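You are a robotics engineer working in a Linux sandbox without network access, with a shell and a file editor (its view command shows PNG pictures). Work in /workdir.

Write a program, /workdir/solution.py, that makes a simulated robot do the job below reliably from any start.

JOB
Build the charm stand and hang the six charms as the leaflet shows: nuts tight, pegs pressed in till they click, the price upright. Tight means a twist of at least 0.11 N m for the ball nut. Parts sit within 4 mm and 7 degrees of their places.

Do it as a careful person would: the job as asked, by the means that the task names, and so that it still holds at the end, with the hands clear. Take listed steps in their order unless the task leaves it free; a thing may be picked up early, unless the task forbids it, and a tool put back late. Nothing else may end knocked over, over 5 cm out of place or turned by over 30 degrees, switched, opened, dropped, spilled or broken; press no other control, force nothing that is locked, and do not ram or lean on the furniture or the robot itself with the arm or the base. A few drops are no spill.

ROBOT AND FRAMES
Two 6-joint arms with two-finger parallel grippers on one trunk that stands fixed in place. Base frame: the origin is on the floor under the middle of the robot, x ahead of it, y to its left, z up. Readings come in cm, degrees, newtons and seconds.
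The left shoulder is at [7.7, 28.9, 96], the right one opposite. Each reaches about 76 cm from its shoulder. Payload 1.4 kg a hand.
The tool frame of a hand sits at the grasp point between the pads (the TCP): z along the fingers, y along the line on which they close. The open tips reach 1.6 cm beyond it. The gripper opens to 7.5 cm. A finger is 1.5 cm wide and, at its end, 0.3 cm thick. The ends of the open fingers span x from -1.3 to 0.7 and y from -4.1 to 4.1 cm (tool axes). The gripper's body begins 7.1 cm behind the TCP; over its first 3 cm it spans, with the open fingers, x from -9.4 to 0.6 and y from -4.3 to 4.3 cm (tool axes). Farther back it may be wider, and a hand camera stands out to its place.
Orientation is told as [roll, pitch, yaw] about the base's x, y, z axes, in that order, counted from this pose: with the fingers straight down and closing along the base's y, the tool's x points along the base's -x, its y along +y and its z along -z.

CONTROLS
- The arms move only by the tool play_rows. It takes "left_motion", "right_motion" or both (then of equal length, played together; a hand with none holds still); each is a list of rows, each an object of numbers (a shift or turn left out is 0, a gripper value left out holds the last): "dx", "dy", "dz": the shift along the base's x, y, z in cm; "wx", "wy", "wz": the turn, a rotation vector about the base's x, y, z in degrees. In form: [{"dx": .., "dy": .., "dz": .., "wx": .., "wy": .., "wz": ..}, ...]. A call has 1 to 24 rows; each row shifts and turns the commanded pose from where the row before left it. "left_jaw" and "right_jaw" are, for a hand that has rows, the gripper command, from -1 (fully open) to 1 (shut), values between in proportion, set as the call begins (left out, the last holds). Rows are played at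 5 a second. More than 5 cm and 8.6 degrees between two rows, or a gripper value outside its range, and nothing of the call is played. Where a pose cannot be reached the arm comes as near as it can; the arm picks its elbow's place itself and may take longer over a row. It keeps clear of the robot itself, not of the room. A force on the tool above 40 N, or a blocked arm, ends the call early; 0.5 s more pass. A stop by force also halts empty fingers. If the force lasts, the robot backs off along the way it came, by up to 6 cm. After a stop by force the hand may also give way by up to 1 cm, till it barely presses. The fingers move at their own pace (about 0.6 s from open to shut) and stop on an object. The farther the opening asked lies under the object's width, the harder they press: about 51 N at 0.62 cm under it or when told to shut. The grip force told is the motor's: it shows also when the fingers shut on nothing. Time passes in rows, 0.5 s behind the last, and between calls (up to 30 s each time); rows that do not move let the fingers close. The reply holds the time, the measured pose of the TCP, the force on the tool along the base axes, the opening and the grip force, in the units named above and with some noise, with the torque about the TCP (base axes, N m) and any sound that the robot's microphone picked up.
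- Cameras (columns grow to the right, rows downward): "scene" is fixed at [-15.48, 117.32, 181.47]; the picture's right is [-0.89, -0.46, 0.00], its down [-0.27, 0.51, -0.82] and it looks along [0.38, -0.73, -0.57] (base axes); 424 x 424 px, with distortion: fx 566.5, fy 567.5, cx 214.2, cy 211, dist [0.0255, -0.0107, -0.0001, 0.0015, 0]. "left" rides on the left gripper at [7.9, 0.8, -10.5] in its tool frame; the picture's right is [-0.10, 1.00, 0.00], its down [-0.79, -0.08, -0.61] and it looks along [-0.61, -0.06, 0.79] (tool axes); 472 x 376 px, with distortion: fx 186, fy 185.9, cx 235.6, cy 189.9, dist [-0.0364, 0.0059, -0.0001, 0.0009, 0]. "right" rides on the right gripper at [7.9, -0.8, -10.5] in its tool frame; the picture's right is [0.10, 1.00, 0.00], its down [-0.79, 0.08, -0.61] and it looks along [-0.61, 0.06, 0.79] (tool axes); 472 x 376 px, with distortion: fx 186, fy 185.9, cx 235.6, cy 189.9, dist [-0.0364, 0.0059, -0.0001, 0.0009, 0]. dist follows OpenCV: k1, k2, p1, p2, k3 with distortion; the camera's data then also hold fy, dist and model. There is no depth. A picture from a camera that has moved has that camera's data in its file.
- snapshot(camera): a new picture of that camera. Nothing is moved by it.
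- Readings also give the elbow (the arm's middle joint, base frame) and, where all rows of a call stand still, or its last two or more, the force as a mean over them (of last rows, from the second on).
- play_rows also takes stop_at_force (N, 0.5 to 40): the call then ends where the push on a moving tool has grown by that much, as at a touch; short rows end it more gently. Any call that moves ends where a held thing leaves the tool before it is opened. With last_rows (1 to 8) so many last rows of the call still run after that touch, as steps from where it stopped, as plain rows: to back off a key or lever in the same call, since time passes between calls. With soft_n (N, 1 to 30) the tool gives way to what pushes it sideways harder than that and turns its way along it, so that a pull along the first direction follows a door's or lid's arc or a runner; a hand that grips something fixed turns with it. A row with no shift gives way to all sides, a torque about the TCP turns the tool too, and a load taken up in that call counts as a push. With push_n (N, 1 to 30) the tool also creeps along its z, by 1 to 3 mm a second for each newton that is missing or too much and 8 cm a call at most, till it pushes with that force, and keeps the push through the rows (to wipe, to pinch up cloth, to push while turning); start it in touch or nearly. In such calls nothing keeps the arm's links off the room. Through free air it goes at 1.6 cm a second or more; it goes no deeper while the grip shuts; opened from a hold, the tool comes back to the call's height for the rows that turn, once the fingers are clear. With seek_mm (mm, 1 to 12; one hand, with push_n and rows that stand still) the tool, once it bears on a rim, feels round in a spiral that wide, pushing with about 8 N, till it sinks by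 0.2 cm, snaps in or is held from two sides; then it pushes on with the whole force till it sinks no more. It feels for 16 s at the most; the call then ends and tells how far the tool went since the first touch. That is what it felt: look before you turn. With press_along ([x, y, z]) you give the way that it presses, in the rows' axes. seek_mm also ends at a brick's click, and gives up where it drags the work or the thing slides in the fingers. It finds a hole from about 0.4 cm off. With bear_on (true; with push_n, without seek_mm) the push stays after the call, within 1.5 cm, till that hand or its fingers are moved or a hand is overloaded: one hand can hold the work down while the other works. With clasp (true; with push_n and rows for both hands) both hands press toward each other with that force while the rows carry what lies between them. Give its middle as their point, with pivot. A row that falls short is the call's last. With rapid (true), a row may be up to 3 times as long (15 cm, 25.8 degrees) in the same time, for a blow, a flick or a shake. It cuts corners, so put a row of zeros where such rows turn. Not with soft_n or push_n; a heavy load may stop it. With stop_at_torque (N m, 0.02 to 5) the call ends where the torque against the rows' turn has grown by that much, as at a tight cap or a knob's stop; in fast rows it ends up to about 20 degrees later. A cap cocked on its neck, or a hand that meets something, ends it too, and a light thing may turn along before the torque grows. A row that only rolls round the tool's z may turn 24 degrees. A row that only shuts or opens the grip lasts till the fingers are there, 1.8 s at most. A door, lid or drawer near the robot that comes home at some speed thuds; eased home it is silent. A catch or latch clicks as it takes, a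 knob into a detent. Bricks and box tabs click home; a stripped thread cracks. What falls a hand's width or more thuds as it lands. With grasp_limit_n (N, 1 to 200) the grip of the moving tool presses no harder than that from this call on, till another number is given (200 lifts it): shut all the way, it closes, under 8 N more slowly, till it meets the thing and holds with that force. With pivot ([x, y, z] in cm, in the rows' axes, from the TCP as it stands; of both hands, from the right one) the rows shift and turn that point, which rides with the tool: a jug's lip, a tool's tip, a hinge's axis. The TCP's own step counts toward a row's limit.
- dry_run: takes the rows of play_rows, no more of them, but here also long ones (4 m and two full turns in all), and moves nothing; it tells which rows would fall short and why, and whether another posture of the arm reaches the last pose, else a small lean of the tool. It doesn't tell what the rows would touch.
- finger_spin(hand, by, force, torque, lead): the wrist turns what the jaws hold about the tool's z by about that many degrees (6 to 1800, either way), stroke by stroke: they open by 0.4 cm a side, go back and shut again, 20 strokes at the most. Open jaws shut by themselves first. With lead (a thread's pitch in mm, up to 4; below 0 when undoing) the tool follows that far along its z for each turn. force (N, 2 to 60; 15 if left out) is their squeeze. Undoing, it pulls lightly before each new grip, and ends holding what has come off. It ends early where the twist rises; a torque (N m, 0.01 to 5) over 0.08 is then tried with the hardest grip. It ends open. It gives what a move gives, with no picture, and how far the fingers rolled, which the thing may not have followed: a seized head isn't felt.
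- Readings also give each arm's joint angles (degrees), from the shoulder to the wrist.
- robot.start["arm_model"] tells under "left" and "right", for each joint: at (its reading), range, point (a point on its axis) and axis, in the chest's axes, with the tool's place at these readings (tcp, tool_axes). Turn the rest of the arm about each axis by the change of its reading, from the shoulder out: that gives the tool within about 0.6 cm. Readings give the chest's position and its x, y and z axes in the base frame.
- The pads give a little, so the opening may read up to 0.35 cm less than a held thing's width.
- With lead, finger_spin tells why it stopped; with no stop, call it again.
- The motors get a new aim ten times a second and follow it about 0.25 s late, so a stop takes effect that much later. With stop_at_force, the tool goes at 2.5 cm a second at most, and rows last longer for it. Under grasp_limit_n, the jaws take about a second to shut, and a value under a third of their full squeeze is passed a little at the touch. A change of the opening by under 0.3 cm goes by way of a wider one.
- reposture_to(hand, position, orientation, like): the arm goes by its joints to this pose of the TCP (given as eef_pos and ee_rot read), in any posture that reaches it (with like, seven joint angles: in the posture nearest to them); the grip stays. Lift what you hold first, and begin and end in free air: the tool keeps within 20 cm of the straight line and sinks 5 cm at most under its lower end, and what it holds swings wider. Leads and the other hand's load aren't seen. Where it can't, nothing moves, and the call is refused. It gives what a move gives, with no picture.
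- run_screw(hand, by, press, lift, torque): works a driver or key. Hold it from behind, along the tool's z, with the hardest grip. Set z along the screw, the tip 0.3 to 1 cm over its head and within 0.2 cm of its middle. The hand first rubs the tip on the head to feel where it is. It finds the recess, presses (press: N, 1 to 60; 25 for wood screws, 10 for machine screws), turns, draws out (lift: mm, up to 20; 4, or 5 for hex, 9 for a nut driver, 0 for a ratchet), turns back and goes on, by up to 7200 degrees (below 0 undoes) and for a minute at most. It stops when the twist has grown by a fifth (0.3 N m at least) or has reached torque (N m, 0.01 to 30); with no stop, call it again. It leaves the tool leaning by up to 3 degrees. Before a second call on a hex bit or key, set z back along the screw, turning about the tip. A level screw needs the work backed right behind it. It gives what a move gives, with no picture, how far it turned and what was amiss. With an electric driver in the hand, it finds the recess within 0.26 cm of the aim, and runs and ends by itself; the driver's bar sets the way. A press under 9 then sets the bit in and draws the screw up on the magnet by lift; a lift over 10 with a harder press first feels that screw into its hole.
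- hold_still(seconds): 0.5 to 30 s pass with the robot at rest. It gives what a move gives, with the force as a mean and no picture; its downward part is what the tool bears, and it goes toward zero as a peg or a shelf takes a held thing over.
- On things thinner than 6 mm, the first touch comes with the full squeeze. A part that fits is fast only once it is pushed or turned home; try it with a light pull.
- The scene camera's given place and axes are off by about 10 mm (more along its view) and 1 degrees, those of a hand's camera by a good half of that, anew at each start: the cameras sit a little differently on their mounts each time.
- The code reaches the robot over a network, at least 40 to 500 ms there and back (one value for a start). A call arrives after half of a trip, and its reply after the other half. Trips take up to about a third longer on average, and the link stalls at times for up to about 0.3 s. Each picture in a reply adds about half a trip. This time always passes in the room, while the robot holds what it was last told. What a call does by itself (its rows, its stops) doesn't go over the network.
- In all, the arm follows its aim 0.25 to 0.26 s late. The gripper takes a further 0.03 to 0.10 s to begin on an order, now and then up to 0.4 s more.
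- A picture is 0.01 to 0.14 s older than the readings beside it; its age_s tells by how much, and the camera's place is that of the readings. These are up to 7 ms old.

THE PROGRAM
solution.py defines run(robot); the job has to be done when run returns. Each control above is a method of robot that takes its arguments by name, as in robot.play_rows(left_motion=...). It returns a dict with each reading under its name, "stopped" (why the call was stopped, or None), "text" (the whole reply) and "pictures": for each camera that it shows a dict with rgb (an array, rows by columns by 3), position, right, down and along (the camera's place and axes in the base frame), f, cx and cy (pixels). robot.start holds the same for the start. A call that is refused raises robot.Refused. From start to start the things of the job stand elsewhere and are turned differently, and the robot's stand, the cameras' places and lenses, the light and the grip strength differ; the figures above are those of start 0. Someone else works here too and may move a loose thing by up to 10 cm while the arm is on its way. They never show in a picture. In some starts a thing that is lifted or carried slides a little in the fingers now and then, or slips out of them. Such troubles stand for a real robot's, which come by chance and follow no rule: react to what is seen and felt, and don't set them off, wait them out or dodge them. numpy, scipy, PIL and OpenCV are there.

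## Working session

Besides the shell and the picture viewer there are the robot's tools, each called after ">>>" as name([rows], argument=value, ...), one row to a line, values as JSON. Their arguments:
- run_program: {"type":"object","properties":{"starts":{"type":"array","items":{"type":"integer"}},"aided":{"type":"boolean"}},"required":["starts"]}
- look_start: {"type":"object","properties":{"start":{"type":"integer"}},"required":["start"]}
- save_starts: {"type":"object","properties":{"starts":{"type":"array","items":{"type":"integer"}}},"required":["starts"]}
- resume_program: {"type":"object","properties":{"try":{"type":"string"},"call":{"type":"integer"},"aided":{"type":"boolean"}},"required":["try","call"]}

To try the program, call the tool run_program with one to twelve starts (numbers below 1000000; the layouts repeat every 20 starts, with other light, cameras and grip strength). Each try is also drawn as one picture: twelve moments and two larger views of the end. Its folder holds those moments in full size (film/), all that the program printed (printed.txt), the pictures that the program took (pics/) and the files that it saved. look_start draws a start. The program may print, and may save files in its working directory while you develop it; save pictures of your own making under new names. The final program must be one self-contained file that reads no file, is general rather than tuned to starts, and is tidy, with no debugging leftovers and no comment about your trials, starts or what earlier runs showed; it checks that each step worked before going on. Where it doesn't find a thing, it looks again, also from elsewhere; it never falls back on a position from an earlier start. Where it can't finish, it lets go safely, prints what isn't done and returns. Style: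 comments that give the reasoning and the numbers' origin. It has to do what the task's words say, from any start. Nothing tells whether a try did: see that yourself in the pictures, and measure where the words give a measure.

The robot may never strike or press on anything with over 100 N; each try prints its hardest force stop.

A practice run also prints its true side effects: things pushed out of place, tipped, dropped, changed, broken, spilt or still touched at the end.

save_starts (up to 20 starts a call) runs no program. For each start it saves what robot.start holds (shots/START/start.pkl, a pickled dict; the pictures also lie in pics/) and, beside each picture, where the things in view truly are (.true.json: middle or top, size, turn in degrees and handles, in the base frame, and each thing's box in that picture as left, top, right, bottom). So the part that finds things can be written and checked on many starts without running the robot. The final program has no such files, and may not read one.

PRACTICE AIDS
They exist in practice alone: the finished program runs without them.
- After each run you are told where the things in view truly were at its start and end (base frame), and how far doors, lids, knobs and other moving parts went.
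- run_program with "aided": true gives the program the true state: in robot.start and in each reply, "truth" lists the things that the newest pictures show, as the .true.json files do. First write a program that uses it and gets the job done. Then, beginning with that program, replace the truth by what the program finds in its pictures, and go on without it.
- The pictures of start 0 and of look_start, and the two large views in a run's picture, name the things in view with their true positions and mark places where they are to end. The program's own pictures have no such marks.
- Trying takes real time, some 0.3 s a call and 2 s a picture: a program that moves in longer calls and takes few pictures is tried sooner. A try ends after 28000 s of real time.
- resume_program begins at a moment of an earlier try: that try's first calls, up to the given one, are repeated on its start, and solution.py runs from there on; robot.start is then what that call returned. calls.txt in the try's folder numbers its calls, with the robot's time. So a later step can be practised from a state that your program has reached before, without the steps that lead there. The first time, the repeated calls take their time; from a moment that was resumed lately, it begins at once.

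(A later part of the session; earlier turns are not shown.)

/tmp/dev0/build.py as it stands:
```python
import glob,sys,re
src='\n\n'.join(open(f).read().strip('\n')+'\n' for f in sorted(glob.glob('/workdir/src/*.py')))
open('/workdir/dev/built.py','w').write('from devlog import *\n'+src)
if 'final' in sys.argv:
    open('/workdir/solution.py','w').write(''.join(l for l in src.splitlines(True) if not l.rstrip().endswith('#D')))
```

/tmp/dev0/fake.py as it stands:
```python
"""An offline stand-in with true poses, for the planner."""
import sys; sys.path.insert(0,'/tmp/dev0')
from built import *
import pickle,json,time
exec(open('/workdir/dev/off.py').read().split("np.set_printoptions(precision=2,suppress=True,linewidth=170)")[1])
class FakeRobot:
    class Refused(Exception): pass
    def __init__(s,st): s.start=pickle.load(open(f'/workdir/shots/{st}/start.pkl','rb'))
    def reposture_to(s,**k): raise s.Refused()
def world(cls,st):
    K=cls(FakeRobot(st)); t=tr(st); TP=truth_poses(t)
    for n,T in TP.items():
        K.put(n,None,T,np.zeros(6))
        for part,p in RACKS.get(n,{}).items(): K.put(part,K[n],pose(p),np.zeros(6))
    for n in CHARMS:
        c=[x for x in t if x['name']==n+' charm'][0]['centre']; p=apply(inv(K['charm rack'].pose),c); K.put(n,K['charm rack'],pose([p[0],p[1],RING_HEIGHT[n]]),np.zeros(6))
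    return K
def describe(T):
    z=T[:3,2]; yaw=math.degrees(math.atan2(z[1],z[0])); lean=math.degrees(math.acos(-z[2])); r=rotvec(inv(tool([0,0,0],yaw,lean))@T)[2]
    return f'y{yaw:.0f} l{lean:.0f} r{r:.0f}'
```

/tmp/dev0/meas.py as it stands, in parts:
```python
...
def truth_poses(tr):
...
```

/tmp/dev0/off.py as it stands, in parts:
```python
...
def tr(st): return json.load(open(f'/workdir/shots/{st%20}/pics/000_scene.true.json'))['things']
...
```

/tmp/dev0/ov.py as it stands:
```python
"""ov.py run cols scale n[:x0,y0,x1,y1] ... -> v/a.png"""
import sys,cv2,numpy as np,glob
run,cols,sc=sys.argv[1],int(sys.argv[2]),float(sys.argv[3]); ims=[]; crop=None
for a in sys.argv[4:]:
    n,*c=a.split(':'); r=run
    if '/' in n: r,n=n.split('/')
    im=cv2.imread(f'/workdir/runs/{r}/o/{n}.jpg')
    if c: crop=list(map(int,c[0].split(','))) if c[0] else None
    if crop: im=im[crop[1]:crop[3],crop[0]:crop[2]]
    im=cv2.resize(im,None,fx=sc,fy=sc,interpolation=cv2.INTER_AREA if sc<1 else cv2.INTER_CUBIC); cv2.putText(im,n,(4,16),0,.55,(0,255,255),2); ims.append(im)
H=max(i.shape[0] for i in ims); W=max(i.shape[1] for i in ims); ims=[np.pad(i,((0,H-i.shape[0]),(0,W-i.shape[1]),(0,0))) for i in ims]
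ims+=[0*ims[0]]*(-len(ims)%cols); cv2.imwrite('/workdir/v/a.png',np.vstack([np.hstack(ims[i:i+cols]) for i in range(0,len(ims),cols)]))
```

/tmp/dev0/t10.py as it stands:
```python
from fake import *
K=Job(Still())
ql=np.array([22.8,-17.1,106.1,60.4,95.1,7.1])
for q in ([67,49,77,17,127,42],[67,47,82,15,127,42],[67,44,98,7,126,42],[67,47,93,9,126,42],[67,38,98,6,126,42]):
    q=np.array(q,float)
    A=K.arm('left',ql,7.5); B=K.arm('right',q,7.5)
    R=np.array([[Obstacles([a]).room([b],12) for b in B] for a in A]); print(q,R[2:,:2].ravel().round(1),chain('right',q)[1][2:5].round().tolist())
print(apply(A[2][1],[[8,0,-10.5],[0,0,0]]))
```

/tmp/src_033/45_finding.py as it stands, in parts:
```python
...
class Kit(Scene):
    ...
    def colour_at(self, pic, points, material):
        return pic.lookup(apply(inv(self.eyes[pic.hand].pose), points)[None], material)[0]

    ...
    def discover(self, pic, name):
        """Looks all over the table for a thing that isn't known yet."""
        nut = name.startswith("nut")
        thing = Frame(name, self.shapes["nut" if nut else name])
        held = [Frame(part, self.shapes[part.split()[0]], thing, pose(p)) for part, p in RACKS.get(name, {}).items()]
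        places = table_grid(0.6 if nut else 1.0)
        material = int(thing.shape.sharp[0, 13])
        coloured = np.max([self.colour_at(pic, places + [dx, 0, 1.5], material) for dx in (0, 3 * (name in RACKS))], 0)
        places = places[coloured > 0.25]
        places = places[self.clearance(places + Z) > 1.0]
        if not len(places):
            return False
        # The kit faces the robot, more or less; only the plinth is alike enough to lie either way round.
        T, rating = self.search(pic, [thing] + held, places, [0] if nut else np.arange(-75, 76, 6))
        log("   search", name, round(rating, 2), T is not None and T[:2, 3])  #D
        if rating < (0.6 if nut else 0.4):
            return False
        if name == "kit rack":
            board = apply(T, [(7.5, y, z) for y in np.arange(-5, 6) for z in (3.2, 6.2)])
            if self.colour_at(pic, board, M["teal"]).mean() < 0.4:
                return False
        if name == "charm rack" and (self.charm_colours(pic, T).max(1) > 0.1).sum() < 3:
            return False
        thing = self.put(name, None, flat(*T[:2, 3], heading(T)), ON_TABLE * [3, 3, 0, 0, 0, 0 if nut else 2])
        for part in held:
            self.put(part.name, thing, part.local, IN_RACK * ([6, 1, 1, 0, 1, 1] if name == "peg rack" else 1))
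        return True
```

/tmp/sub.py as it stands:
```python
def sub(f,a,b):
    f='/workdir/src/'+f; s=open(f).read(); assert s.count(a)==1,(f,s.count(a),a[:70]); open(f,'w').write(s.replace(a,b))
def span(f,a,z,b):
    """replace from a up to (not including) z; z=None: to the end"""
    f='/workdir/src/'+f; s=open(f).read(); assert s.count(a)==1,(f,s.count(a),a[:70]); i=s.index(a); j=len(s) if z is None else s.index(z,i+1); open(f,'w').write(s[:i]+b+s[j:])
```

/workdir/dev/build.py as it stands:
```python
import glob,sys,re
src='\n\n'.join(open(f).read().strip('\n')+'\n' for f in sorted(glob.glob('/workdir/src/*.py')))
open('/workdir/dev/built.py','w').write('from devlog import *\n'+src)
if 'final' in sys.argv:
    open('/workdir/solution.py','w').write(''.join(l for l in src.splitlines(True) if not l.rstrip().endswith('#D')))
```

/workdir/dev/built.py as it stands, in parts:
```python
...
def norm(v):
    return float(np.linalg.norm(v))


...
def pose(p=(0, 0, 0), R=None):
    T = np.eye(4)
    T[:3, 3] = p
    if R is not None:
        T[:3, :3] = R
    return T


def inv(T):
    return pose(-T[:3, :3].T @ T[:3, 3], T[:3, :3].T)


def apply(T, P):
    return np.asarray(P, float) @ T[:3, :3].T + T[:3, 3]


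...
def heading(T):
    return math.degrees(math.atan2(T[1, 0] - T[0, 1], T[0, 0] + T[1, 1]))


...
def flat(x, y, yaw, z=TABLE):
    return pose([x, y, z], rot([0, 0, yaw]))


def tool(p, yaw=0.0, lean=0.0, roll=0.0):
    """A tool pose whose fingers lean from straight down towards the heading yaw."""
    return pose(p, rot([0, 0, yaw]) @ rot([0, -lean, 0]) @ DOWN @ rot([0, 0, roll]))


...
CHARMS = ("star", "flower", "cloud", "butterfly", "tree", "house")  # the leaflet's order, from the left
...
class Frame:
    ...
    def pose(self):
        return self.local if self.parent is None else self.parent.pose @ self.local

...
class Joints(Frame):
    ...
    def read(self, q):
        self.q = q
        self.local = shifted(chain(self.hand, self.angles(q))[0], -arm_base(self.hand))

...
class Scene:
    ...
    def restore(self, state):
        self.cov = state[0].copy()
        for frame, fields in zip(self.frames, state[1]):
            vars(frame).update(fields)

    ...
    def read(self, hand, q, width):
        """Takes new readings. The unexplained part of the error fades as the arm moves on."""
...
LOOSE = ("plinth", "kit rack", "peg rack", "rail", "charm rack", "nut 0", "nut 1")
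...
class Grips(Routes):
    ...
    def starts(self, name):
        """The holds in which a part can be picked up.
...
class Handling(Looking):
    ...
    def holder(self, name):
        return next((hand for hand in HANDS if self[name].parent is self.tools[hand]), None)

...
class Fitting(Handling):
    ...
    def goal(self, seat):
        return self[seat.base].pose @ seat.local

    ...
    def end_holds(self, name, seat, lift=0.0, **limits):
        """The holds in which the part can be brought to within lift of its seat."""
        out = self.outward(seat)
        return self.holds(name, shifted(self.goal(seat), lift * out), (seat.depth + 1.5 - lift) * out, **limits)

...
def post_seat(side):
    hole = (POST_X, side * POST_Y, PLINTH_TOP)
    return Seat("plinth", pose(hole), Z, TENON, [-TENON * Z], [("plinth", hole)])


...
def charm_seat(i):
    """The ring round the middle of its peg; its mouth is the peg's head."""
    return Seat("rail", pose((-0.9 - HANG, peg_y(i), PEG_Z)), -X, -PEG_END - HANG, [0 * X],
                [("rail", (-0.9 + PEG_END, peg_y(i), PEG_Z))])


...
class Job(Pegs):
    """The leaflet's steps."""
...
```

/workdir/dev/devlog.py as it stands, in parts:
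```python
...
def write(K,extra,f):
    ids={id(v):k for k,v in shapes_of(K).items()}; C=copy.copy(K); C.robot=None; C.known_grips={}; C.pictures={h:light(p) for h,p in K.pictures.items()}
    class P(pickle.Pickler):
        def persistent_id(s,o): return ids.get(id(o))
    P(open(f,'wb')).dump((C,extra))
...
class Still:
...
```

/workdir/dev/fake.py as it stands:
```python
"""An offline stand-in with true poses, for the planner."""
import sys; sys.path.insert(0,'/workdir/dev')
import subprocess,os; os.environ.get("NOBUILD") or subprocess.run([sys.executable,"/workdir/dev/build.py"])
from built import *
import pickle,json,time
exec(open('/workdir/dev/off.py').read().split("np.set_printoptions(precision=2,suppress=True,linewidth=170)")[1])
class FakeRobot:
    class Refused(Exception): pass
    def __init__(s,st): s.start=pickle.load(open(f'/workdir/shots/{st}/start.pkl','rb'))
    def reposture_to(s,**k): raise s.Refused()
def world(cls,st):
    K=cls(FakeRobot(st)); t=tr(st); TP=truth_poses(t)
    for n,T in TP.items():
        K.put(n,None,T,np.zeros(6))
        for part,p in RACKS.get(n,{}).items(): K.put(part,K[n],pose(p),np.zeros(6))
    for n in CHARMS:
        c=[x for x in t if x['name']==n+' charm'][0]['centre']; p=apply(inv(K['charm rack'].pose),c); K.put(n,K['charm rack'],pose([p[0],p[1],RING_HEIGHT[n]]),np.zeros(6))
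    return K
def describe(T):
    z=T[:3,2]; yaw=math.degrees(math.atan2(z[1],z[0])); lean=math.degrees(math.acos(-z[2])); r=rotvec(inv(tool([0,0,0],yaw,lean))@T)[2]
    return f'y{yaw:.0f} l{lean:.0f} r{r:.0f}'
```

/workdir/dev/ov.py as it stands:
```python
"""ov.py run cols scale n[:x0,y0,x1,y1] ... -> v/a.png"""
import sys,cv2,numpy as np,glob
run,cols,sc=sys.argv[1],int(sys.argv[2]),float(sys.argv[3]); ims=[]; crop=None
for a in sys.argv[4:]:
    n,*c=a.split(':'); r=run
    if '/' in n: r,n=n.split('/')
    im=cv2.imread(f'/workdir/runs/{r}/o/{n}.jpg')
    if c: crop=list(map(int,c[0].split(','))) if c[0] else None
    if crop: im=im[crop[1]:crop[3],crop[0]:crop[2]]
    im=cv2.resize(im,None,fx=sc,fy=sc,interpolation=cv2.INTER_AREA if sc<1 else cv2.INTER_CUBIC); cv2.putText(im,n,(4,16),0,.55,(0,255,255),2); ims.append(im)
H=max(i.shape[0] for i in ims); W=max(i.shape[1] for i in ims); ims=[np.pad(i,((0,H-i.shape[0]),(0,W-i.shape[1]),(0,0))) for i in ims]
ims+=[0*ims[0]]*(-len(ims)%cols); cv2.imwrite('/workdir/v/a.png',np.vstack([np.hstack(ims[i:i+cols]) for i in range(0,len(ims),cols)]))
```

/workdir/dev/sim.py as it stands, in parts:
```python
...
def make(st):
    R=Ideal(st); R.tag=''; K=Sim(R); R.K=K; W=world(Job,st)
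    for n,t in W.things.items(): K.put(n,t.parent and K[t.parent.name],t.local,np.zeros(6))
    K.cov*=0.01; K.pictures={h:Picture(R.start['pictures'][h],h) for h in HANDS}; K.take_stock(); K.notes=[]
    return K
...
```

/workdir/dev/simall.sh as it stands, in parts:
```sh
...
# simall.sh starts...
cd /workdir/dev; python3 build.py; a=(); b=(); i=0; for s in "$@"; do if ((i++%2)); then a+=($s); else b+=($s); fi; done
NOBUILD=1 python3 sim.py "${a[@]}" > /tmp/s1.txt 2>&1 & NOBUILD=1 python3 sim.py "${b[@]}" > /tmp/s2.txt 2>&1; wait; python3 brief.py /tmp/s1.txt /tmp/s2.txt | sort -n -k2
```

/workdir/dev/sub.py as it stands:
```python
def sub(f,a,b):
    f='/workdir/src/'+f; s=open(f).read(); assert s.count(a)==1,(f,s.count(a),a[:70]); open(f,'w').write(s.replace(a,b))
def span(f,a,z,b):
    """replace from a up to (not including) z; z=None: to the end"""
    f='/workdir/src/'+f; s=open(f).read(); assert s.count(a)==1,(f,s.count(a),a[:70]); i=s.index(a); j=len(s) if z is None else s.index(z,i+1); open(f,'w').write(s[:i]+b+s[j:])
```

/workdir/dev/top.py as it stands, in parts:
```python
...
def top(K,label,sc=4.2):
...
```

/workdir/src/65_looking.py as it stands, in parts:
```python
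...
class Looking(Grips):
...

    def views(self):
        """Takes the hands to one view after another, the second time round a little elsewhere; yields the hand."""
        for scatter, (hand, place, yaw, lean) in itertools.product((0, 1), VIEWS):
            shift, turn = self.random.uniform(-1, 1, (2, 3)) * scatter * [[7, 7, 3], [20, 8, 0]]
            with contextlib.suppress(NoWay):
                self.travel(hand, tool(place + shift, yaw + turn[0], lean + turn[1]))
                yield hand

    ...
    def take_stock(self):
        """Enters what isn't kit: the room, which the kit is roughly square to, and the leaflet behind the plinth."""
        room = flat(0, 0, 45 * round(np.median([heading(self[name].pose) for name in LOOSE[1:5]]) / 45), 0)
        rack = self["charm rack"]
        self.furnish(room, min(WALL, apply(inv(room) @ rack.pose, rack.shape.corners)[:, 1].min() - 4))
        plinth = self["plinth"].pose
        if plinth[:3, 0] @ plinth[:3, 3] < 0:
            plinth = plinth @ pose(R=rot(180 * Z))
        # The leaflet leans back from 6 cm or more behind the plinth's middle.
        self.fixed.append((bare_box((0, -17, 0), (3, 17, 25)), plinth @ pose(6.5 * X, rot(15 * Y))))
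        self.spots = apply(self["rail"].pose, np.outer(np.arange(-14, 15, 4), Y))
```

```bash
cd /workdir; cat > dev/t11.py <<'EOF'
"""survey check: t11.py RUNPREFIX"""
from fake import *
import glob
for d in sorted(glob.glob(f'/workdir/runs/{sys.argv[1]}_start*')):
    st=int(d.split('start')[-1])%20; K,_=restore(d+'/ck_survey.pkl',Job(Still())); TP=truth_poses(tr(st)); out=[]
    G=TP['plinth']@inv(K['plinth'].pose) if st!=5 else np.eye(4)
    for n in LOOSE:
        if n not in K.things: out.append(n+' MISSING'); continue
        c=[m for m in TP if m[:3]==n[:3]]
        e=min((inv(TP[m])@G@K[n].pose for m in c),key=lambda d:norm(d[:3,3])); out.append(f'{n[:3]} {e[:2,3].round(1)} {heading(e) if n[0]!="n" else 0:.0f}')
    ch=max(norm(K[n].pose[:2,3]-[x for x in tr(st) if x['name']==n+' charm'][0]['centre'][:2]) for n in CHARMS)
    print(st,*out[1:],'abs',(K['plinth'].pose-TP['plinth'])[:2,3],f'charms {ch:.1f}',[l for l in open(d+'/log.txt') if 'survey' in l and '{' in l][-1].split('survey')[1][:3])
EOF
NOBUILD=1 python3 dev/t11.py 037; grep -v "LOOK\|GOT" runs/037_start44/log.txt | cut -c1-150 | head -70
```

```text
0 kit [-0.4  0.1] -0 peg [-0.2  0.1] -0 rai [-0.2 -0. ] 0 cha [ 0.  -0.1] 0 nut [0.2 0.3] 0 nut [ 0.3 -0.1] 0 abs [ 0.18 -0.44] charms 0.5  3 
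1 kit [0.1 0.3] -0 peg [-0.2  0.2] -1 rai [-0.1  0.2] -0 cha [-0.2 -0. ] -1 nut [-0.1  0. ] 0 nut [0.  0.2] 0 abs [ 0.02 -0.  ] charms 0.2  3 
2 kit [-0.1  0.2] 0 peg [-0.2  0.1] -0 rai [-0.1 -0. ] -0 cha [-0.  -0.1] -0 nut [-0.1  0.2] 0 nut [0.  0.2] 0 abs [ 0.31 -0.14] charms 0.4  3 
3 kit [0.2 0.3] -1 peg [-0.2  0.1] -0 rai [-0.3  0.1] -1 cha [-0.4  0.1] -1 nut [0.4 0.1] 0 nut [-0.1  0.1] 0 abs [0.26 0.1 ] charms 0.2  4 
4 kit [0.1 0.2] -0 peg [-0.   0.2] 0 rai [-5.2 42.8] -1 cha [-0.1  0. ] -0 nut [-0.  -0.1] 0 nut [ 0.2 -0.1] 0 abs [-0.01 -0.45] charms 0.4  12
5 kit [ 0.1 -0. ] -0 peg [-0. -0.] -0 rai [ 0.2 -0.1] -0 cha [ 0.2 -0.2] -0 nut [-0.1  0. ] 0 nut [0.1 0.2] 0 abs [ 0.26 -0.13] charms 0.4  4 
6 kit [0.1 0.2] -0 peg [-0.   0.1] -0 rai [-0.   0.1] -1 cha [-0.2  0. ] -0 nut [-0.   0.1] 0 nut [-0.2  0.3] 0 abs [ 0.01 -0.34] charms 0.5  3 
12 kit [-0.  0.] 0 peg [-0.   0.1] 0 rai [-0.  0.] 0 cha [-0.1 -0. ] -0 nut [0.1 0. ] 0 nut [ 0.1 -0.1] 0 abs [-0.04 -0.02] charms 0.2  3 
14 kit [0.1 0.3] -1 peg [-0.1  0.2] -0 rai [0.  0.2] -1 cha [-0.2  0. ] -0 nut [-0.3  0.1] 0 nut [-0.2 -0.2] 0 abs [ 0.05 -0.02] charms 0.1  4 
16 kit [0.1 0.1] -0 peg [-0.1  0.1] -0 rai [-0.1  0.1] -0 cha [-0.3  0.1] -1 nut [-0.1  0.3] 0 nut [0.2 0.1] 0 abs [ 0.17 -0.08] charms 0.3  7 
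[5|8]    search plinth 0.61 [ 43.2  -40.77]
[5|8]    search kit rack 0.46 [ 52.18 -12.42]
[5|8]    search peg rack 0.41 [ 30.73 -25.96]
[5|8]    search rail 0.61 [47.37  8.  ]
[5|8]    search charm rack 0.4 [80.82 42.5 ]
[5|8]    search nut 0 0.95 [ 45.45 -23.15]
[5|8]    search nut 1 0.9 [52.86  0.58]
[5|8]    strayed? rail 0.0 0.61 (15.257221386556362, 0.34442461442150635)
[5|8]    BETTER rail 49 66 [35.11 -2.23]
[5|8] survey 0 {'plinth': 1, 'kit rack': 1, 'peg rack': 1, 'rail': 0, 'charm rack': 0, 'nut 0': 1, 'nut 1': 1}
[7|15]    search rail 0.43 [51.13 10.04]
[7|15]    search charm rack 0.25 [44.59  9.27]
[7|15]    strayed? rail 0.49 0.43 (0.43619442855594315, 0.1539026959854834)
[7|15] survey 1 {'plinth': 2, 'kit rack': 2, 'peg rack': 2, 'rail': 0, 'charm rack': 0, 'nut 0': 2, 'nut 1': 2}
[9|21]    search charm rack 0.63 [ 23.68 -61.61]
[9|21]    strayed? rail 0.57 0.28 (14.361284663390247, 1.9936453028031742)
[9|21]    strayed? charm rack 0.57 0.63 (0.26056239368400164, 0.8373659637362189)
[9|21] survey 2 {'plinth': 3, 'kit rack': 3, 'peg rack': 3, 'rail': 1, 'charm rack': 1, 'nut 0': 3, 'nut 1': 3}
[11|25]    strayed? rail 0.0 0.6 (7.951865722854422, 0.36247544005531396)
[11|25] survey 3 {'plinth': 3, 'kit rack': 4, 'peg rack': 3, 'rail': 0, 'charm rack': 1, 'nut 0': 3, 'nut 1': 4}
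[13|29]    search rail 0.41 [55.76 15.24]
[13|29]    strayed? rail 0.49 0.41 (4.6425471649118855, 0.6703918363997555)
[13|29] survey 4 {'plinth': 4, 'kit rack': 5, 'peg rack': 4, 'rail': 1, 'charm rack': 1, 'nut 0': 4, 'nut 1': 5}
[15|34]    surprise rail 0.97 5.53 11.03
[15|34]    strayed? rail 0.55 0.56 (14.514140120223914, 1.5407066772676627)
[15|34] survey 5 {'plinth': 4, 'kit rack': 6, 'peg rack': 4, 'rail': 2, 'charm rack': 1, 'nut 0': 4, 'nut 1': 6}
[18|42]    strayed? rail 0.0 0.56 (6.771958884053481, 1.127688107658165)
[18|42] survey 6 {'plinth': 5, 'kit rack': 7, 'peg rack': 5, 'rail': 1, 'charm rack': 2, 'nut 0': 4, 'nut 1': 7}
[20|46]    strayed? rail 0.0 0.45 (8.271924821408534, 7.4549297913032)
[20|46] survey 7 {'plinth': 6, 'kit rack': 8, 'peg rack': 5, 'rail': 0, 'charm rack': 2, 'nut 0': 5, 'nut 1': 8}
[22|51]    search rail 0.54 [68.1  29.39]
[22|51]    strayed? rail 0.14 0.54 (1.1786065520244446, 0.37585294013325926)
[22|51] survey 8 {'plinth': 6, 'kit rack': 9, 'peg rack': 5, 'rail': 0, 'charm rack': 2, 'nut 0': 5, 'nut 1': 8}
[24|56]    search rail 0.58 [57.48 20.17]
[24|56]    strayed? peg rack 0.67 0.19 (16.30066236952779, 19.616368141682628)
[24|56]    strayed? rail 0.0 0.59 (3.0608960859216006, 0.022407380764455313)
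[24|56] survey 9 {'plinth': 7, 'kit rack': 10, 'peg rack': 6, 'rail': 0, 'charm rack': 2, 'nut 0': 6, 'nut 1': 9}
[26|62]    search rail 0.45 [51.8  11.52]
[26|62]    strayed? rail 0.5 0.45 (1.183145987722557, 0.345105495726536)
[26|62] survey 10 {'plinth': 8, 'kit rack': 11, 'peg rack': 7, 'rail': 1, 'charm rack': 2, 'nut 0': 7, 'nut 1': 10}
[28|68] survey 11 {'plinth': 9, 'kit rack': 12, 'peg rack': 8, 'rail': 1, 'charm rack': 3, 'nut 0': 8, 'nut 1': 11}
[30|72]    strayed? rail 0.51 0.56 (4.470891913443809, 0.19435531294029593)
[30|72] survey 12 {'plinth': 9, 'kit rack': 12, 'peg rack': 8, 'rail': 2, 'charm rack': 3, 'nut 0': 8, 'nut 1': 12}
[30|72] CHECKPOINT survey call 30
```

```bash
cd /workdir; python3 dev/ov.py 037_start44 3 0.55 1 2 3 4 5 6 7 9 13
```

```text
(no output)
```

View /workdir/v/a.png

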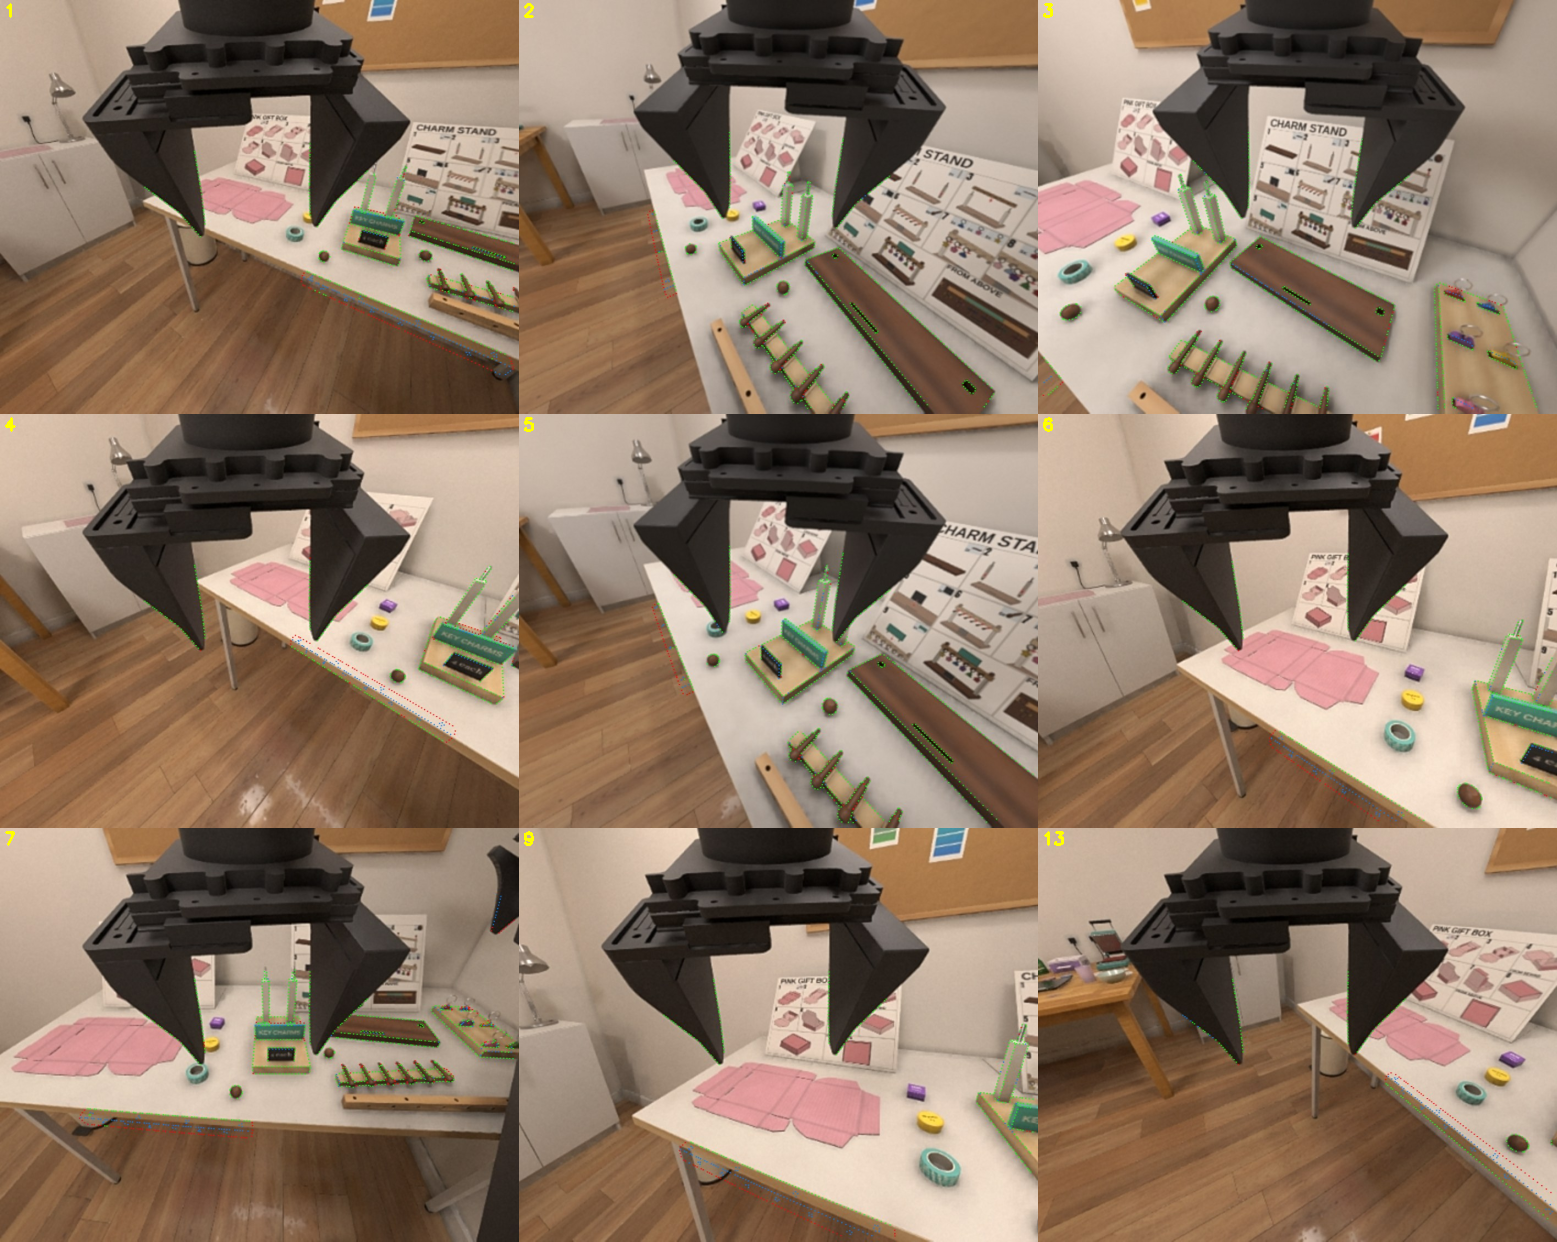

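```bash
cd /workdir; grep -n "darkness" src/*.py; cat > /tmp/p4.py <<'EOF'
import sys; sys.path.insert(0,'/workdir/dev')
from sub import *
sub('45_finding.py','''        if name == "charm rack" and''','''        if name == "rail":
            # The table's edge has the same colour, but no table in front of it.
            side = np.sign(apply(inv(T), self.eyes[pic.hand].pose[:3, 3])[0])
            if self.colour_at(pic, apply(T, [(2.2 * side, y, 0) for y in range(-14, 15)]), M["white"]).mean() < 0.4:
                return False
        if name == "charm rack" and''')
sub('65_looking.py','''    def views(self):''','''    def room(self):
        """The room's frame, which the racks are roughly square to."""
        headings = [heading(self[name].pose) for name in LOOSE[1:5] if name in self.things]
        return flat(0, 0, 45 * round(np.median(headings or 0) / 45), 0)

    def views(self):''')
sub('65_looking.py','tool(place + shift, yaw + turn[0], lean + turn[1])','tool(place + shift, yaw + heading(self.room()) + turn[0], lean + turn[1])')
sub('65_looking.py','''        """Enters what isn't kit: the room, which the kit is roughly square to, and the leaflet behind the plinth."""
        room = flat(0, 0, 45 * round(np.median([heading(self[name].pose) for name in LOOSE[1:5]]) / 45), 0)
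        rack = self["charm rack"]
''','''        """Enters what isn't kit: the room, and the leaflet behind the plinth."""
        room, rack = self.room(), self["charm rack"]
''')
EOF
python3 /tmp/p4.py; cat /tmp/s1.txt /tmp/s2.txt | cut -c1-900
```

```text
src/45_finding.py:45:    def darkness(self, pic, thing, T):
== 2 calls 418 looks 247 clock 1279 cpu 87: left post: l0.2 | right post: l1.0 HAND | rail: r1.7 HAND | nut 0 started: l1.6 | nut 1 started: r1.6 | price: l0.7 | peg 1: hole 6 peg 0 plan 7.8 l2.6 | peg 2: hole 1 peg 1 plan 6.4 l2.6 | peg 3: hole 5 peg 2 plan 4.7 l2.6 | peg 4: hole 4 peg 3 plan 5.5 l2.6 | peg 5: hole 2 peg 5 plan 5.2 r2.6 | peg 6: hole 3 peg 4 plan 6.6 r2.6 | star: r0.3 | flower: r0.5 | cloud: r0.3 | butterfly: r0.3 | tree: r0.3 | house: r0.3 | header: l3.1 HAND HAND
== 4 calls 310 looks 226 clock 977 cpu 96: left post: r0.5 | DRAW: [ 44. -39.] -52 (78) -> [ 42. -36.] -64 (72) | right post: r0.7 | rail: r2.3 FAILED no free way @bridge>hover>bring>travel>travel>route>route FAILED no free way @bridge>hover>bring>travel>travel>route>route | nut 0 started: r1.5 | nut 1 started: r1.1 | nut 1 tight: FAILED out of reach @tighten>tighten>sweep FAILED out of reach @tighten>tighten>sweep | price: r0.8 | peg 1: FAILED out of reach @press_peg>next_hole>next_hole FAILED out of reach @press_peg>next_hole>next_hole | peg 2: FAILED out of reach @press_peg>next_hole>next_hole FAILED out of reach @press_peg>next_hole>next_hole | peg 3: FAILED out of reach @press_peg>next_hole>next_hole FAILED out of reach @press_peg>next_hole>next_hole | peg 4: FAILED out of reach @press_peg>next_hole>next_hole FAILED out of reach @press_peg>next_hole>next_hole | peg 5: FAILED out of 
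== 7 calls 383 looks 239 clock 1200 cpu 114: left post: l0.2 | right post: l0.6 | rail: r1.7 HAND | nut 1 started: l1.6 | nut 0 started: r1.6 | price: l0.8 | peg 1: hole 1 peg 0 plan 7.0 l2.6 | peg 2: hole 6 peg 1 plan 6.2 l2.6 | peg 3: hole 5 peg 2 plan 5.0 l2.6 | peg 4: hole 4 peg 3 plan 5.8 l2.6 | peg 5: hole 3 peg 4 plan 6.0 l2.6 | peg 6: hole 2 peg 5 plan 8.0 l3.3 | star: r0.3 | flower: r0.8 | cloud: r0.3 | butterfly: r0.3 | tree: r0.3 | house: r0.3 | header: l0.2 HAND
== 9 calls 393 looks 234 clock 1195 cpu 109: left post: l0.2 | right post: l0.6 | rail: r1.7 HAND | nut 1 started: l1.6 | nut 0 started: r1.7 | price: l0.8 | peg 1: hole 1 peg 5 plan 8.1 r2.6 | peg 2: hole 6 peg 4 plan 7.3 r2.6 | peg 3: hole 2 peg 3 plan 4.7 r2.6 | peg 4: hole 3 peg 2 plan 5.7 r2.6 | peg 5: hole 5 peg 0 plan 5.8 l2.6 | peg 6: hole 4 peg 1 plan 7.2 l2.6 | star: FAILED no way to hold it @hang>fetch>chain_of FAILED no way to hold it @hang>fetch>chain_of | flower: r1.5 | cloud: r0.3 | butterfly: r0.3 | tree: r0.7 | house: r0.3 | header: l1.1 HAND
== 0 calls 415 looks 242 clock 1225 cpu 83: left post: l0.2 | DRAW: [65. -7.] 1 (73) -> [61. -5.] -5 (68) | right post: FAILED no way to hold it @install>fetch>chain_of FAILED no way to hold it @install>fetch>chain_of | rail: l1.7 HAND | nut 1 started: l1.6 | nut 0 started: r2.0 | price: l0.7 | peg 1: hole 6 peg 0 plan 8.0 l2.6 | peg 2: hole 1 peg 1 plan 7.1 l2.6 | peg 3: hole 5 peg 2 plan 4.9 l2.6 | peg 4: hole 4 peg 3 plan 5.8 l2.6 | peg 5: hole 2 peg 5 plan 6.9 r2.6 | peg 6: hole 3 peg 4 plan 7.1 l2.6 | star: r0.3 | flower: r0.3 | cloud: r0.3 | butterfly: r0.3 | tree: r0.3 | house: r0.3 | header: l3.5 HAND
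== 3 calls 427 looks 252 clock 1302 cpu 105: left post: l0.2 | right post: l1.0 HAND | rail: r1.7 HAND | nut 1 started: l1.6 | nut 0 started: r1.6 | price: l0.7 | peg 1: hole 6 peg 0 plan 8.9 l2.6 | peg 2: hole 1 peg 5 plan 8.1 r2.6 | peg 3: hole 2 peg 4 plan 5.0 r2.6 | peg 4: hole 5 peg 1 plan 7.4 l2.6 | peg 5: hole 3 peg 3 plan 6.4 r2.6 | peg 6: hole 4 peg 2 plan 7.8 l2.6 | star: r0.3 | flower: r0.3 | cloud: r0.3 | butterfly: r0.3 | tree: r0.3 | house: r0.3 | header: l3.8 HAND FAILED no free way @crown>fetch>hand_over>hand_over>reach_in>travel>travel>route>route HAND HAND
== 6 calls 404 looks 243 clock 1253 cpu 136: left post: l0.2 | right post: l1.0 HAND | rail: r1.9 HAND | nut 0 started: l1.6 | nut 1 started: r1.6 | price: l0.8 | peg 1: hole 6 peg 0 plan 5.9 l2.6 | peg 2: hole 5 peg 1 plan 4.7 l2.6 | peg 3: hole 4 peg 2 plan 5.4 l2.6 | peg 4: hole 1 peg 3 plan 5.9 l2.6 | peg 5: hole 3 peg 4 plan 5.7 l2.7 | peg 6: hole 2 peg 5 plan 7.0 l2.8 | star: r0.3 ROOM -1.34 | flower: r0.3 ROOM -0.24 | cloud: r0.3 | butterfly: r0.3 | tree: r0.8 | house: r0.3 | header: r0.7 HAND
== 8 calls 413 looks 239 clock 1224 cpu 102: left post: l0.2 | right post: l0.6 | rail: r1.7 HAND | nut 0 started: l1.6 | nut 1 started: r1.6 | price: l0.8 | peg 1: hole 6 peg 5 plan 6.4 r2.6 | peg 2: hole 1 peg 0 plan 6.9 l2.6 | peg 3: hole 5 peg 1 plan 5.5 l2.6 | peg 4: hole 4 peg 2 plan 6.0 l2.6 | peg 5: hole 2 peg 4 plan 5.5 r2.6 | peg 6: hole 3 peg 3 plan 6.5 r2.6 | star: r0.3 | flower: r1.8 | cloud: r0.3 | butterfly: r0.3 | tree: r0.3 | house: r0.4 | header: l0.2 HAND
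```

```bash
cd /workdir; cat dev/top.py; cat dev/t10.py; sed -n 60,160p src/10_geometry.py
```

```text
"""top views: top.py STARTS -> v/a.png"""
from sim import *
def top(K,label,sc=4.2):
    im=np.full((int(72*sc),int(112*sc),3),255,np.uint8); P=lambda p:np.int32(np.c_[(46-p[:,1])*sc,(86-p[:,0])*sc])
    for y in range(-60,50,10): cv2.line(im,*map(tuple,P(np.array([[14,y],[86,y]])).tolist()),(225,225,225) if y else (170,170,170))
    for x in range(20,90,10): cv2.line(im,*map(tuple,P(np.array([[x,-66],[x,46]])).tolist()),(225,225,225) if x!=50 else (170,170,170))
    for shape,T in [(t.shape,t.pose) for t in K.things.values()]+K.fixed[2:]:
        cv2.polylines(im,[cv2.convexHull(P(apply(T,shape.corners)))],True,(0,0,200) if shape is K['plinth'].shape else (60,60,60))
    for t in tr(K.st):
        if not any(k in t['name'] for k in ('charm','post','rail','nut','plinth','price','header')): p=P(np.array([t['centre']]))[0]; cv2.circle(im,tuple(p.tolist()),3,(200,0,0),-1); cv2.putText(im,t['name'][:12],tuple((p+4).tolist()),0,.35,(200,0,0))
    cv2.putText(im,label,(4,18),0,.7,(0,0,0),2); return im
if __name__=='__main__':
    L.quiet=True; ims=[]
    for st in map(int,sys.argv[1:]): K=make(st); K.st=st; ims.append(top(K,str(st)))
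    sheet(ims,3,'/workdir/v/a.png')
from sim import *
L.quiet=True
def built_to(st,last):
    K=make(st); z=np.zeros(6); pegs=iter(range(6))
    if st==5: K['plinth'].local=K['plinth'].local@pose(R=rot([0,0,180]))
    for what,step,*args in K.steps():
        if what==last: return K,args
        f=step.__name__
        if f in('tighten','draw_near'): continue
        n='header' if f=='crown' else f'peg {next(pegs)}' if f=='press_peg' else args[0]; seat=args[-1] if args else peg_seat(int(n[-1]))
        K.put(n,K[seat.base],shifted(seat.local,-DROP*Z*(f=='hang')),z); K.homes[n]=seat.local
if __name__=='__main__':
  for st in map(int,sys.argv[1:]):
    K,_=built_to(st,'peg 1')
    for hand in HANDS:
        print(st,hand,'picks',[sorted({round(math.degrees(math.acos(h.grip.pose[0,2]))) for h in K.holds(f'peg {j}',K[f'peg {j}'].pose,LIFT,hands=[hand])}) for j in (0,2,5)])
        for i in (2,4,5):
            seat=peg_seat(i); E=K.end_holds('peg 0',seat,hands=[hand],dislike=peg_dislike); o=[]
            for e in E:
                a=round(math.degrees(math.acos(e.grip.pose[0,2])))
                if 30<=a<=60 and len(o)<4: T=K.goal(seat)@e.turn@e.grip.pose; o.append(f'{a}: c{e.cost:.1f} {describe(T)} hook {K.hook("peg 0",seat,hand,T)[0]:.1f}')
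            print('   hole',i+1,len(E),o)

def shifted(T, d):
    return pose(T[:3, 3] + d, T[:3, :3])


def turned(T, w, about):
    """T turned by the rotation vector w round a point."""
    R = rot(w)
    return pose(R @ (T[:3, 3] - about) + about, R @ T[:3, :3])


def between(A, B, s):
    """The pose at the share s of the straight way from A to B."""
    w = rotvec(B[:3, :3] @ A[:3, :3].T)
    return pose(A[:3, 3] + s * (B[:3, 3] - A[:3, 3]), rot(s * w) @ A[:3, :3])


def gap(A, B):
    """Distance and angle between two poses."""
    return norm(A[:3, 3] - B[:3, 3]), norm(rotvec(A[:3, :3] @ B[:3, :3].T))


def heading(T):
    return math.degrees(math.atan2(T[1, 0] - T[0, 1], T[0, 0] + T[1, 1]))


def wrap(angle, period=360.0):
    return (angle + period / 2) % period - period / 2


def flat(x, y, yaw, z=TABLE):
    return pose([x, y, z], rot([0, 0, yaw]))


def tool(p, yaw=0.0, lean=0.0, roll=0.0):
    """A tool pose whose fingers lean from straight down towards the heading yaw."""
    return pose(p, rot([0, 0, yaw]) @ rot([0, -lean, 0]) @ DOWN @ rot([0, 0, roll]))


# ---------------------------------------------------------------- kinematics
# Link lengths and ranges are those of robot.start["arm_model"]. Its third joint
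# is a dummy and is left out, so a posture has six angles.

UPPER, FORE, BEND = 26.4, 25.224, 13.76  # the elbow is straight at a reading of BEND
WRIST, HAND, CRANK = 7.4, 16.63, 4.4     # the TCP lies CRANK beside the roll axis
# The ranges that are used: the shoulder leans back only so far that the elbow stays over
# the robot's own stand, and the elbow stays short of straight.
JOINT_MIN = np.array([-85.0, -35, BEND + 8, -86, 6, -116])
JOINT_MAX = np.array([85.0, 116, 165, 86, 174, 116])


def arm_base(hand):
    return np.array([6.0, 30.0 * SIDE[hand], 96.0])


def posture(hand, T):
    """Joint angles for a tool pose, or for each of an array of them. Beyond reach the elbow is straight."""
    s = SIDE[hand]
    x, y, z, p = (np.moveaxis(T[..., :3, i], -1, 0) for i in range(4))
    w = ((p - HAND * z - CRANK * x).T - arm_base(hand)).T
    az = np.arctan2(w[1], w[0])
    ca, sa = np.cos(az), np.sin(az)
    lean = np.arctan2(z[0] * ca + z[1] * sa, -z[2])
    side = np.arcsin(np.clip(z[1] * ca - z[0] * sa, -1, 1))
    r = np.hypot(w[0], w[1]) - 2.0 - WRIST * np.sin(lean)
    h = w[2] + WRIST * np.cos(lean)
    elbow = np.arccos(np.clip((r * r + h * h - UPPER ** 2 - FORE ** 2) / (2 * UPPER * FORE), -1, 1))
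    shoulder = np.arctan2(r, h) - np.arctan2(FORE * np.sin(elbow), UPPER + FORE * np.cos(elbow))
    axis5 = np.array([np.cos(lean) * ca, np.cos(lean) * sa, np.sin(lean)])
    roll = np.arctan2((y * axis5).sum(0), -(x * axis5).sum(0))
    q = np.degrees(np.stack([-s * az, shoulder, elbow, -lean - shoulder - elbow, s * side, -s * roll], -1))
    return q + [0, 0, BEND, 180 - BEND, 90, 0]


def leeway(q):
    """How far a posture, or each of many, is from the nearest end of a joint's range."""
    return np.minimum(q - JOINT_MIN, JOINT_MAX - q).min(-1)


def chain(hand, q):
    """The tool's pose at a posture, and a point and the direction of each joint's axis."""
    s = SIDE[hand]
    lean = 180 - q[1] - q[2] - q[3]
    a, b = math.radians(q[1]), math.radians(q[1] + q[2] - BEND)
    swing = rot([0, 0, -s * q[0]])
    out, across = swing[:, 0], swing[:, 1]
    leaned = swing @ rot([0, -lean, 0])
    R = leaned @ rot([s * (q[4] - 90), 0, 0]) @ DOWN @ rot([0, 0, -s * q[5]])
    shoulder = arm_base(hand) + 2.0 * out
    elbow = shoulder + UPPER * (math.sin(a) * out + math.cos(a) * Z)
    wrist = elbow + FORE * (math.sin(b) * out + math.cos(b) * Z)
    cross = wrist - WRIST * leaned[:, 2]
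    T = pose(cross + HAND * R[:, 2] + CRANK * R[:, 0], R)
    points = np.array([arm_base(hand), shoulder, elbow, wrist, cross, cross])
    return T, points, np.array([-s * Z, across, across, across, s * leaned[:, 0], -s * R[:, 2]])


def jacobian(hand, q):
    """Shift (cm) and turn (degrees) of the tool, in base axes, per degree of each joint."""
    T, points, axes = chain(hand, q)
    return np.vstack([np.radians(np.cross(axes, T[:3, 3] - points)).T, axes.T])
```

```bash
cd /workdir/dev; cat > t12.py <<'EOF'
from sim import *
L.quiet=True
def ld(f,st):
    K0=make(st); K,ex=restore(f'/tmp/sim_{f}.pkl',K0); K.robot=K0.robot; K.robot.K=K; K.robot.q=dict(K.q); K.robot.cmd=dict(K.command); K.robot.w=dict(K.width); K.st=st; return K,ex
def show_holds(K,H,place,n=6):
    print('  ',len(H),[(h.hand[0],round(float(h.cost),1),tuple(h.grip.pose[:3,3].round(1).tolist()),describe(place@h.turn@h.grip.pose)) for h in H[:n]])
if __name__=='__main__':
    K,_=ld('0_right_post_0',0); n='post 1'; print(K.holder(n),K['plinth'].pose[:2,3],K[n].pose[:3,3])
    show_holds(K,K.starts(n),K[n].pose); s=post_seat(-1); show_holds(K,K.end_holds(n,s),K.goal(s))
    K,_=ld('9_star_0',9); n='star'; print(K.holder(n),K['plinth'].pose[:2,3],K[n].pose[:3,3],heading(K[n].pose))
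    show_holds(K,K.starts(n),K[n].pose); s=charm_seat(0); show_holds(K,K.end_holds(n,s,slack=1.2),K.goal(s))
EOF
NOBUILD=1 python3 t12.py; python3 - <<'EOF'
import os,sys; os.environ['NOBUILD']='1'; sys.path.insert(0,'/workdir/dev')
src=open('/workdir/dev/top.py').read().replace('K.fixed[2:]','K.fixed[4:]'); open('/workdir/dev/top.py','w').write(src)
EOF
NOBUILD=1 python3 top.py 0 4 5 9 10 15 16 18 6
```

```text
None [61.   -4.78] [66.18 16.4  76.4 ]
   32 [('l', 0.2, (-0.2, 0.0, 7.2), 'y1 l60 r0'), ('l', 0.2, (0.2, 0.0, 7.2), 'y1 l60 r0'), ('l', 0.6, (-0.1, 0.0, 11.4), 'y1 l80 r-0'), ('l', 0.6, (-0.1, 0.0, 11.4), 'y1 l70 r0'), ('l', 0.6, (-0.2, 0.0, 11.4), 'y1 l60 r0'), ('l', 0.6, (0.2, 0.0, 11.4), 'y1 l60 r0')]
   40 [('r', 0.2, (-0.1, 0.0, 7.2), 'y-5 l70 r0'), ('r', 0.2, (-0.2, 0.0, 7.2), 'y-5 l60 r-0'), ('r', 0.2, (0.2, 0.0, 7.2), 'y-5 l60 r-0'), ('r', 0.2, (0.1, 0.0, 7.2), 'y-5 l70 r0'), ('r', 0.4, (-0.7, 0.0, 5.9), 'y-5 l60 r-0'), ('r', 0.4, (0.7, 0.0, 5.9), 'y-5 l60 r-0')]
None [61.2  3.1] [ 52.3 -30.3  79.6] 0.6365935759634899
   14 [('r', 0.3, (-0.6, 0.0, 0.2), 'y1 l60 r0'), ('r', 0.3, (-0.5, 0.0, 0.3), 'y1 l50 r0'), ('r', 0.3, (-0.4, 0.0, 0.4), 'y1 l40 r0'), ('r', 0.3, (-0.4, 0.0, 0.5), 'y1 l30 r0'), ('r', 0.3, (-0.3, 0.0, 0.5), 'y1 l20 r0'), ('r', 0.3, (0.3, 0.0, 0.5), 'y1 l20 r0')]
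   18 [('l', 0.6, (-0.5, 0.0, 0.3), 'y-1 l50 r0'), ('l', 0.6, (0.5, 0.0, 0.3), 'y-1 l50 r0'), ('l', 0.7, (-0.6, 0.0, 0.2), 'y-1 l60 r0'), ('l', 0.7, (0.6, 0.0, 0.2), 'y-1 l60 r0'), ('l', 0.8, (-0.6, 0.0, 0.0), 'y-1 l80 r0'), ('l', 0.8, (0.6, 0.0, 0.0), 'y-1 l80 r0')]
```

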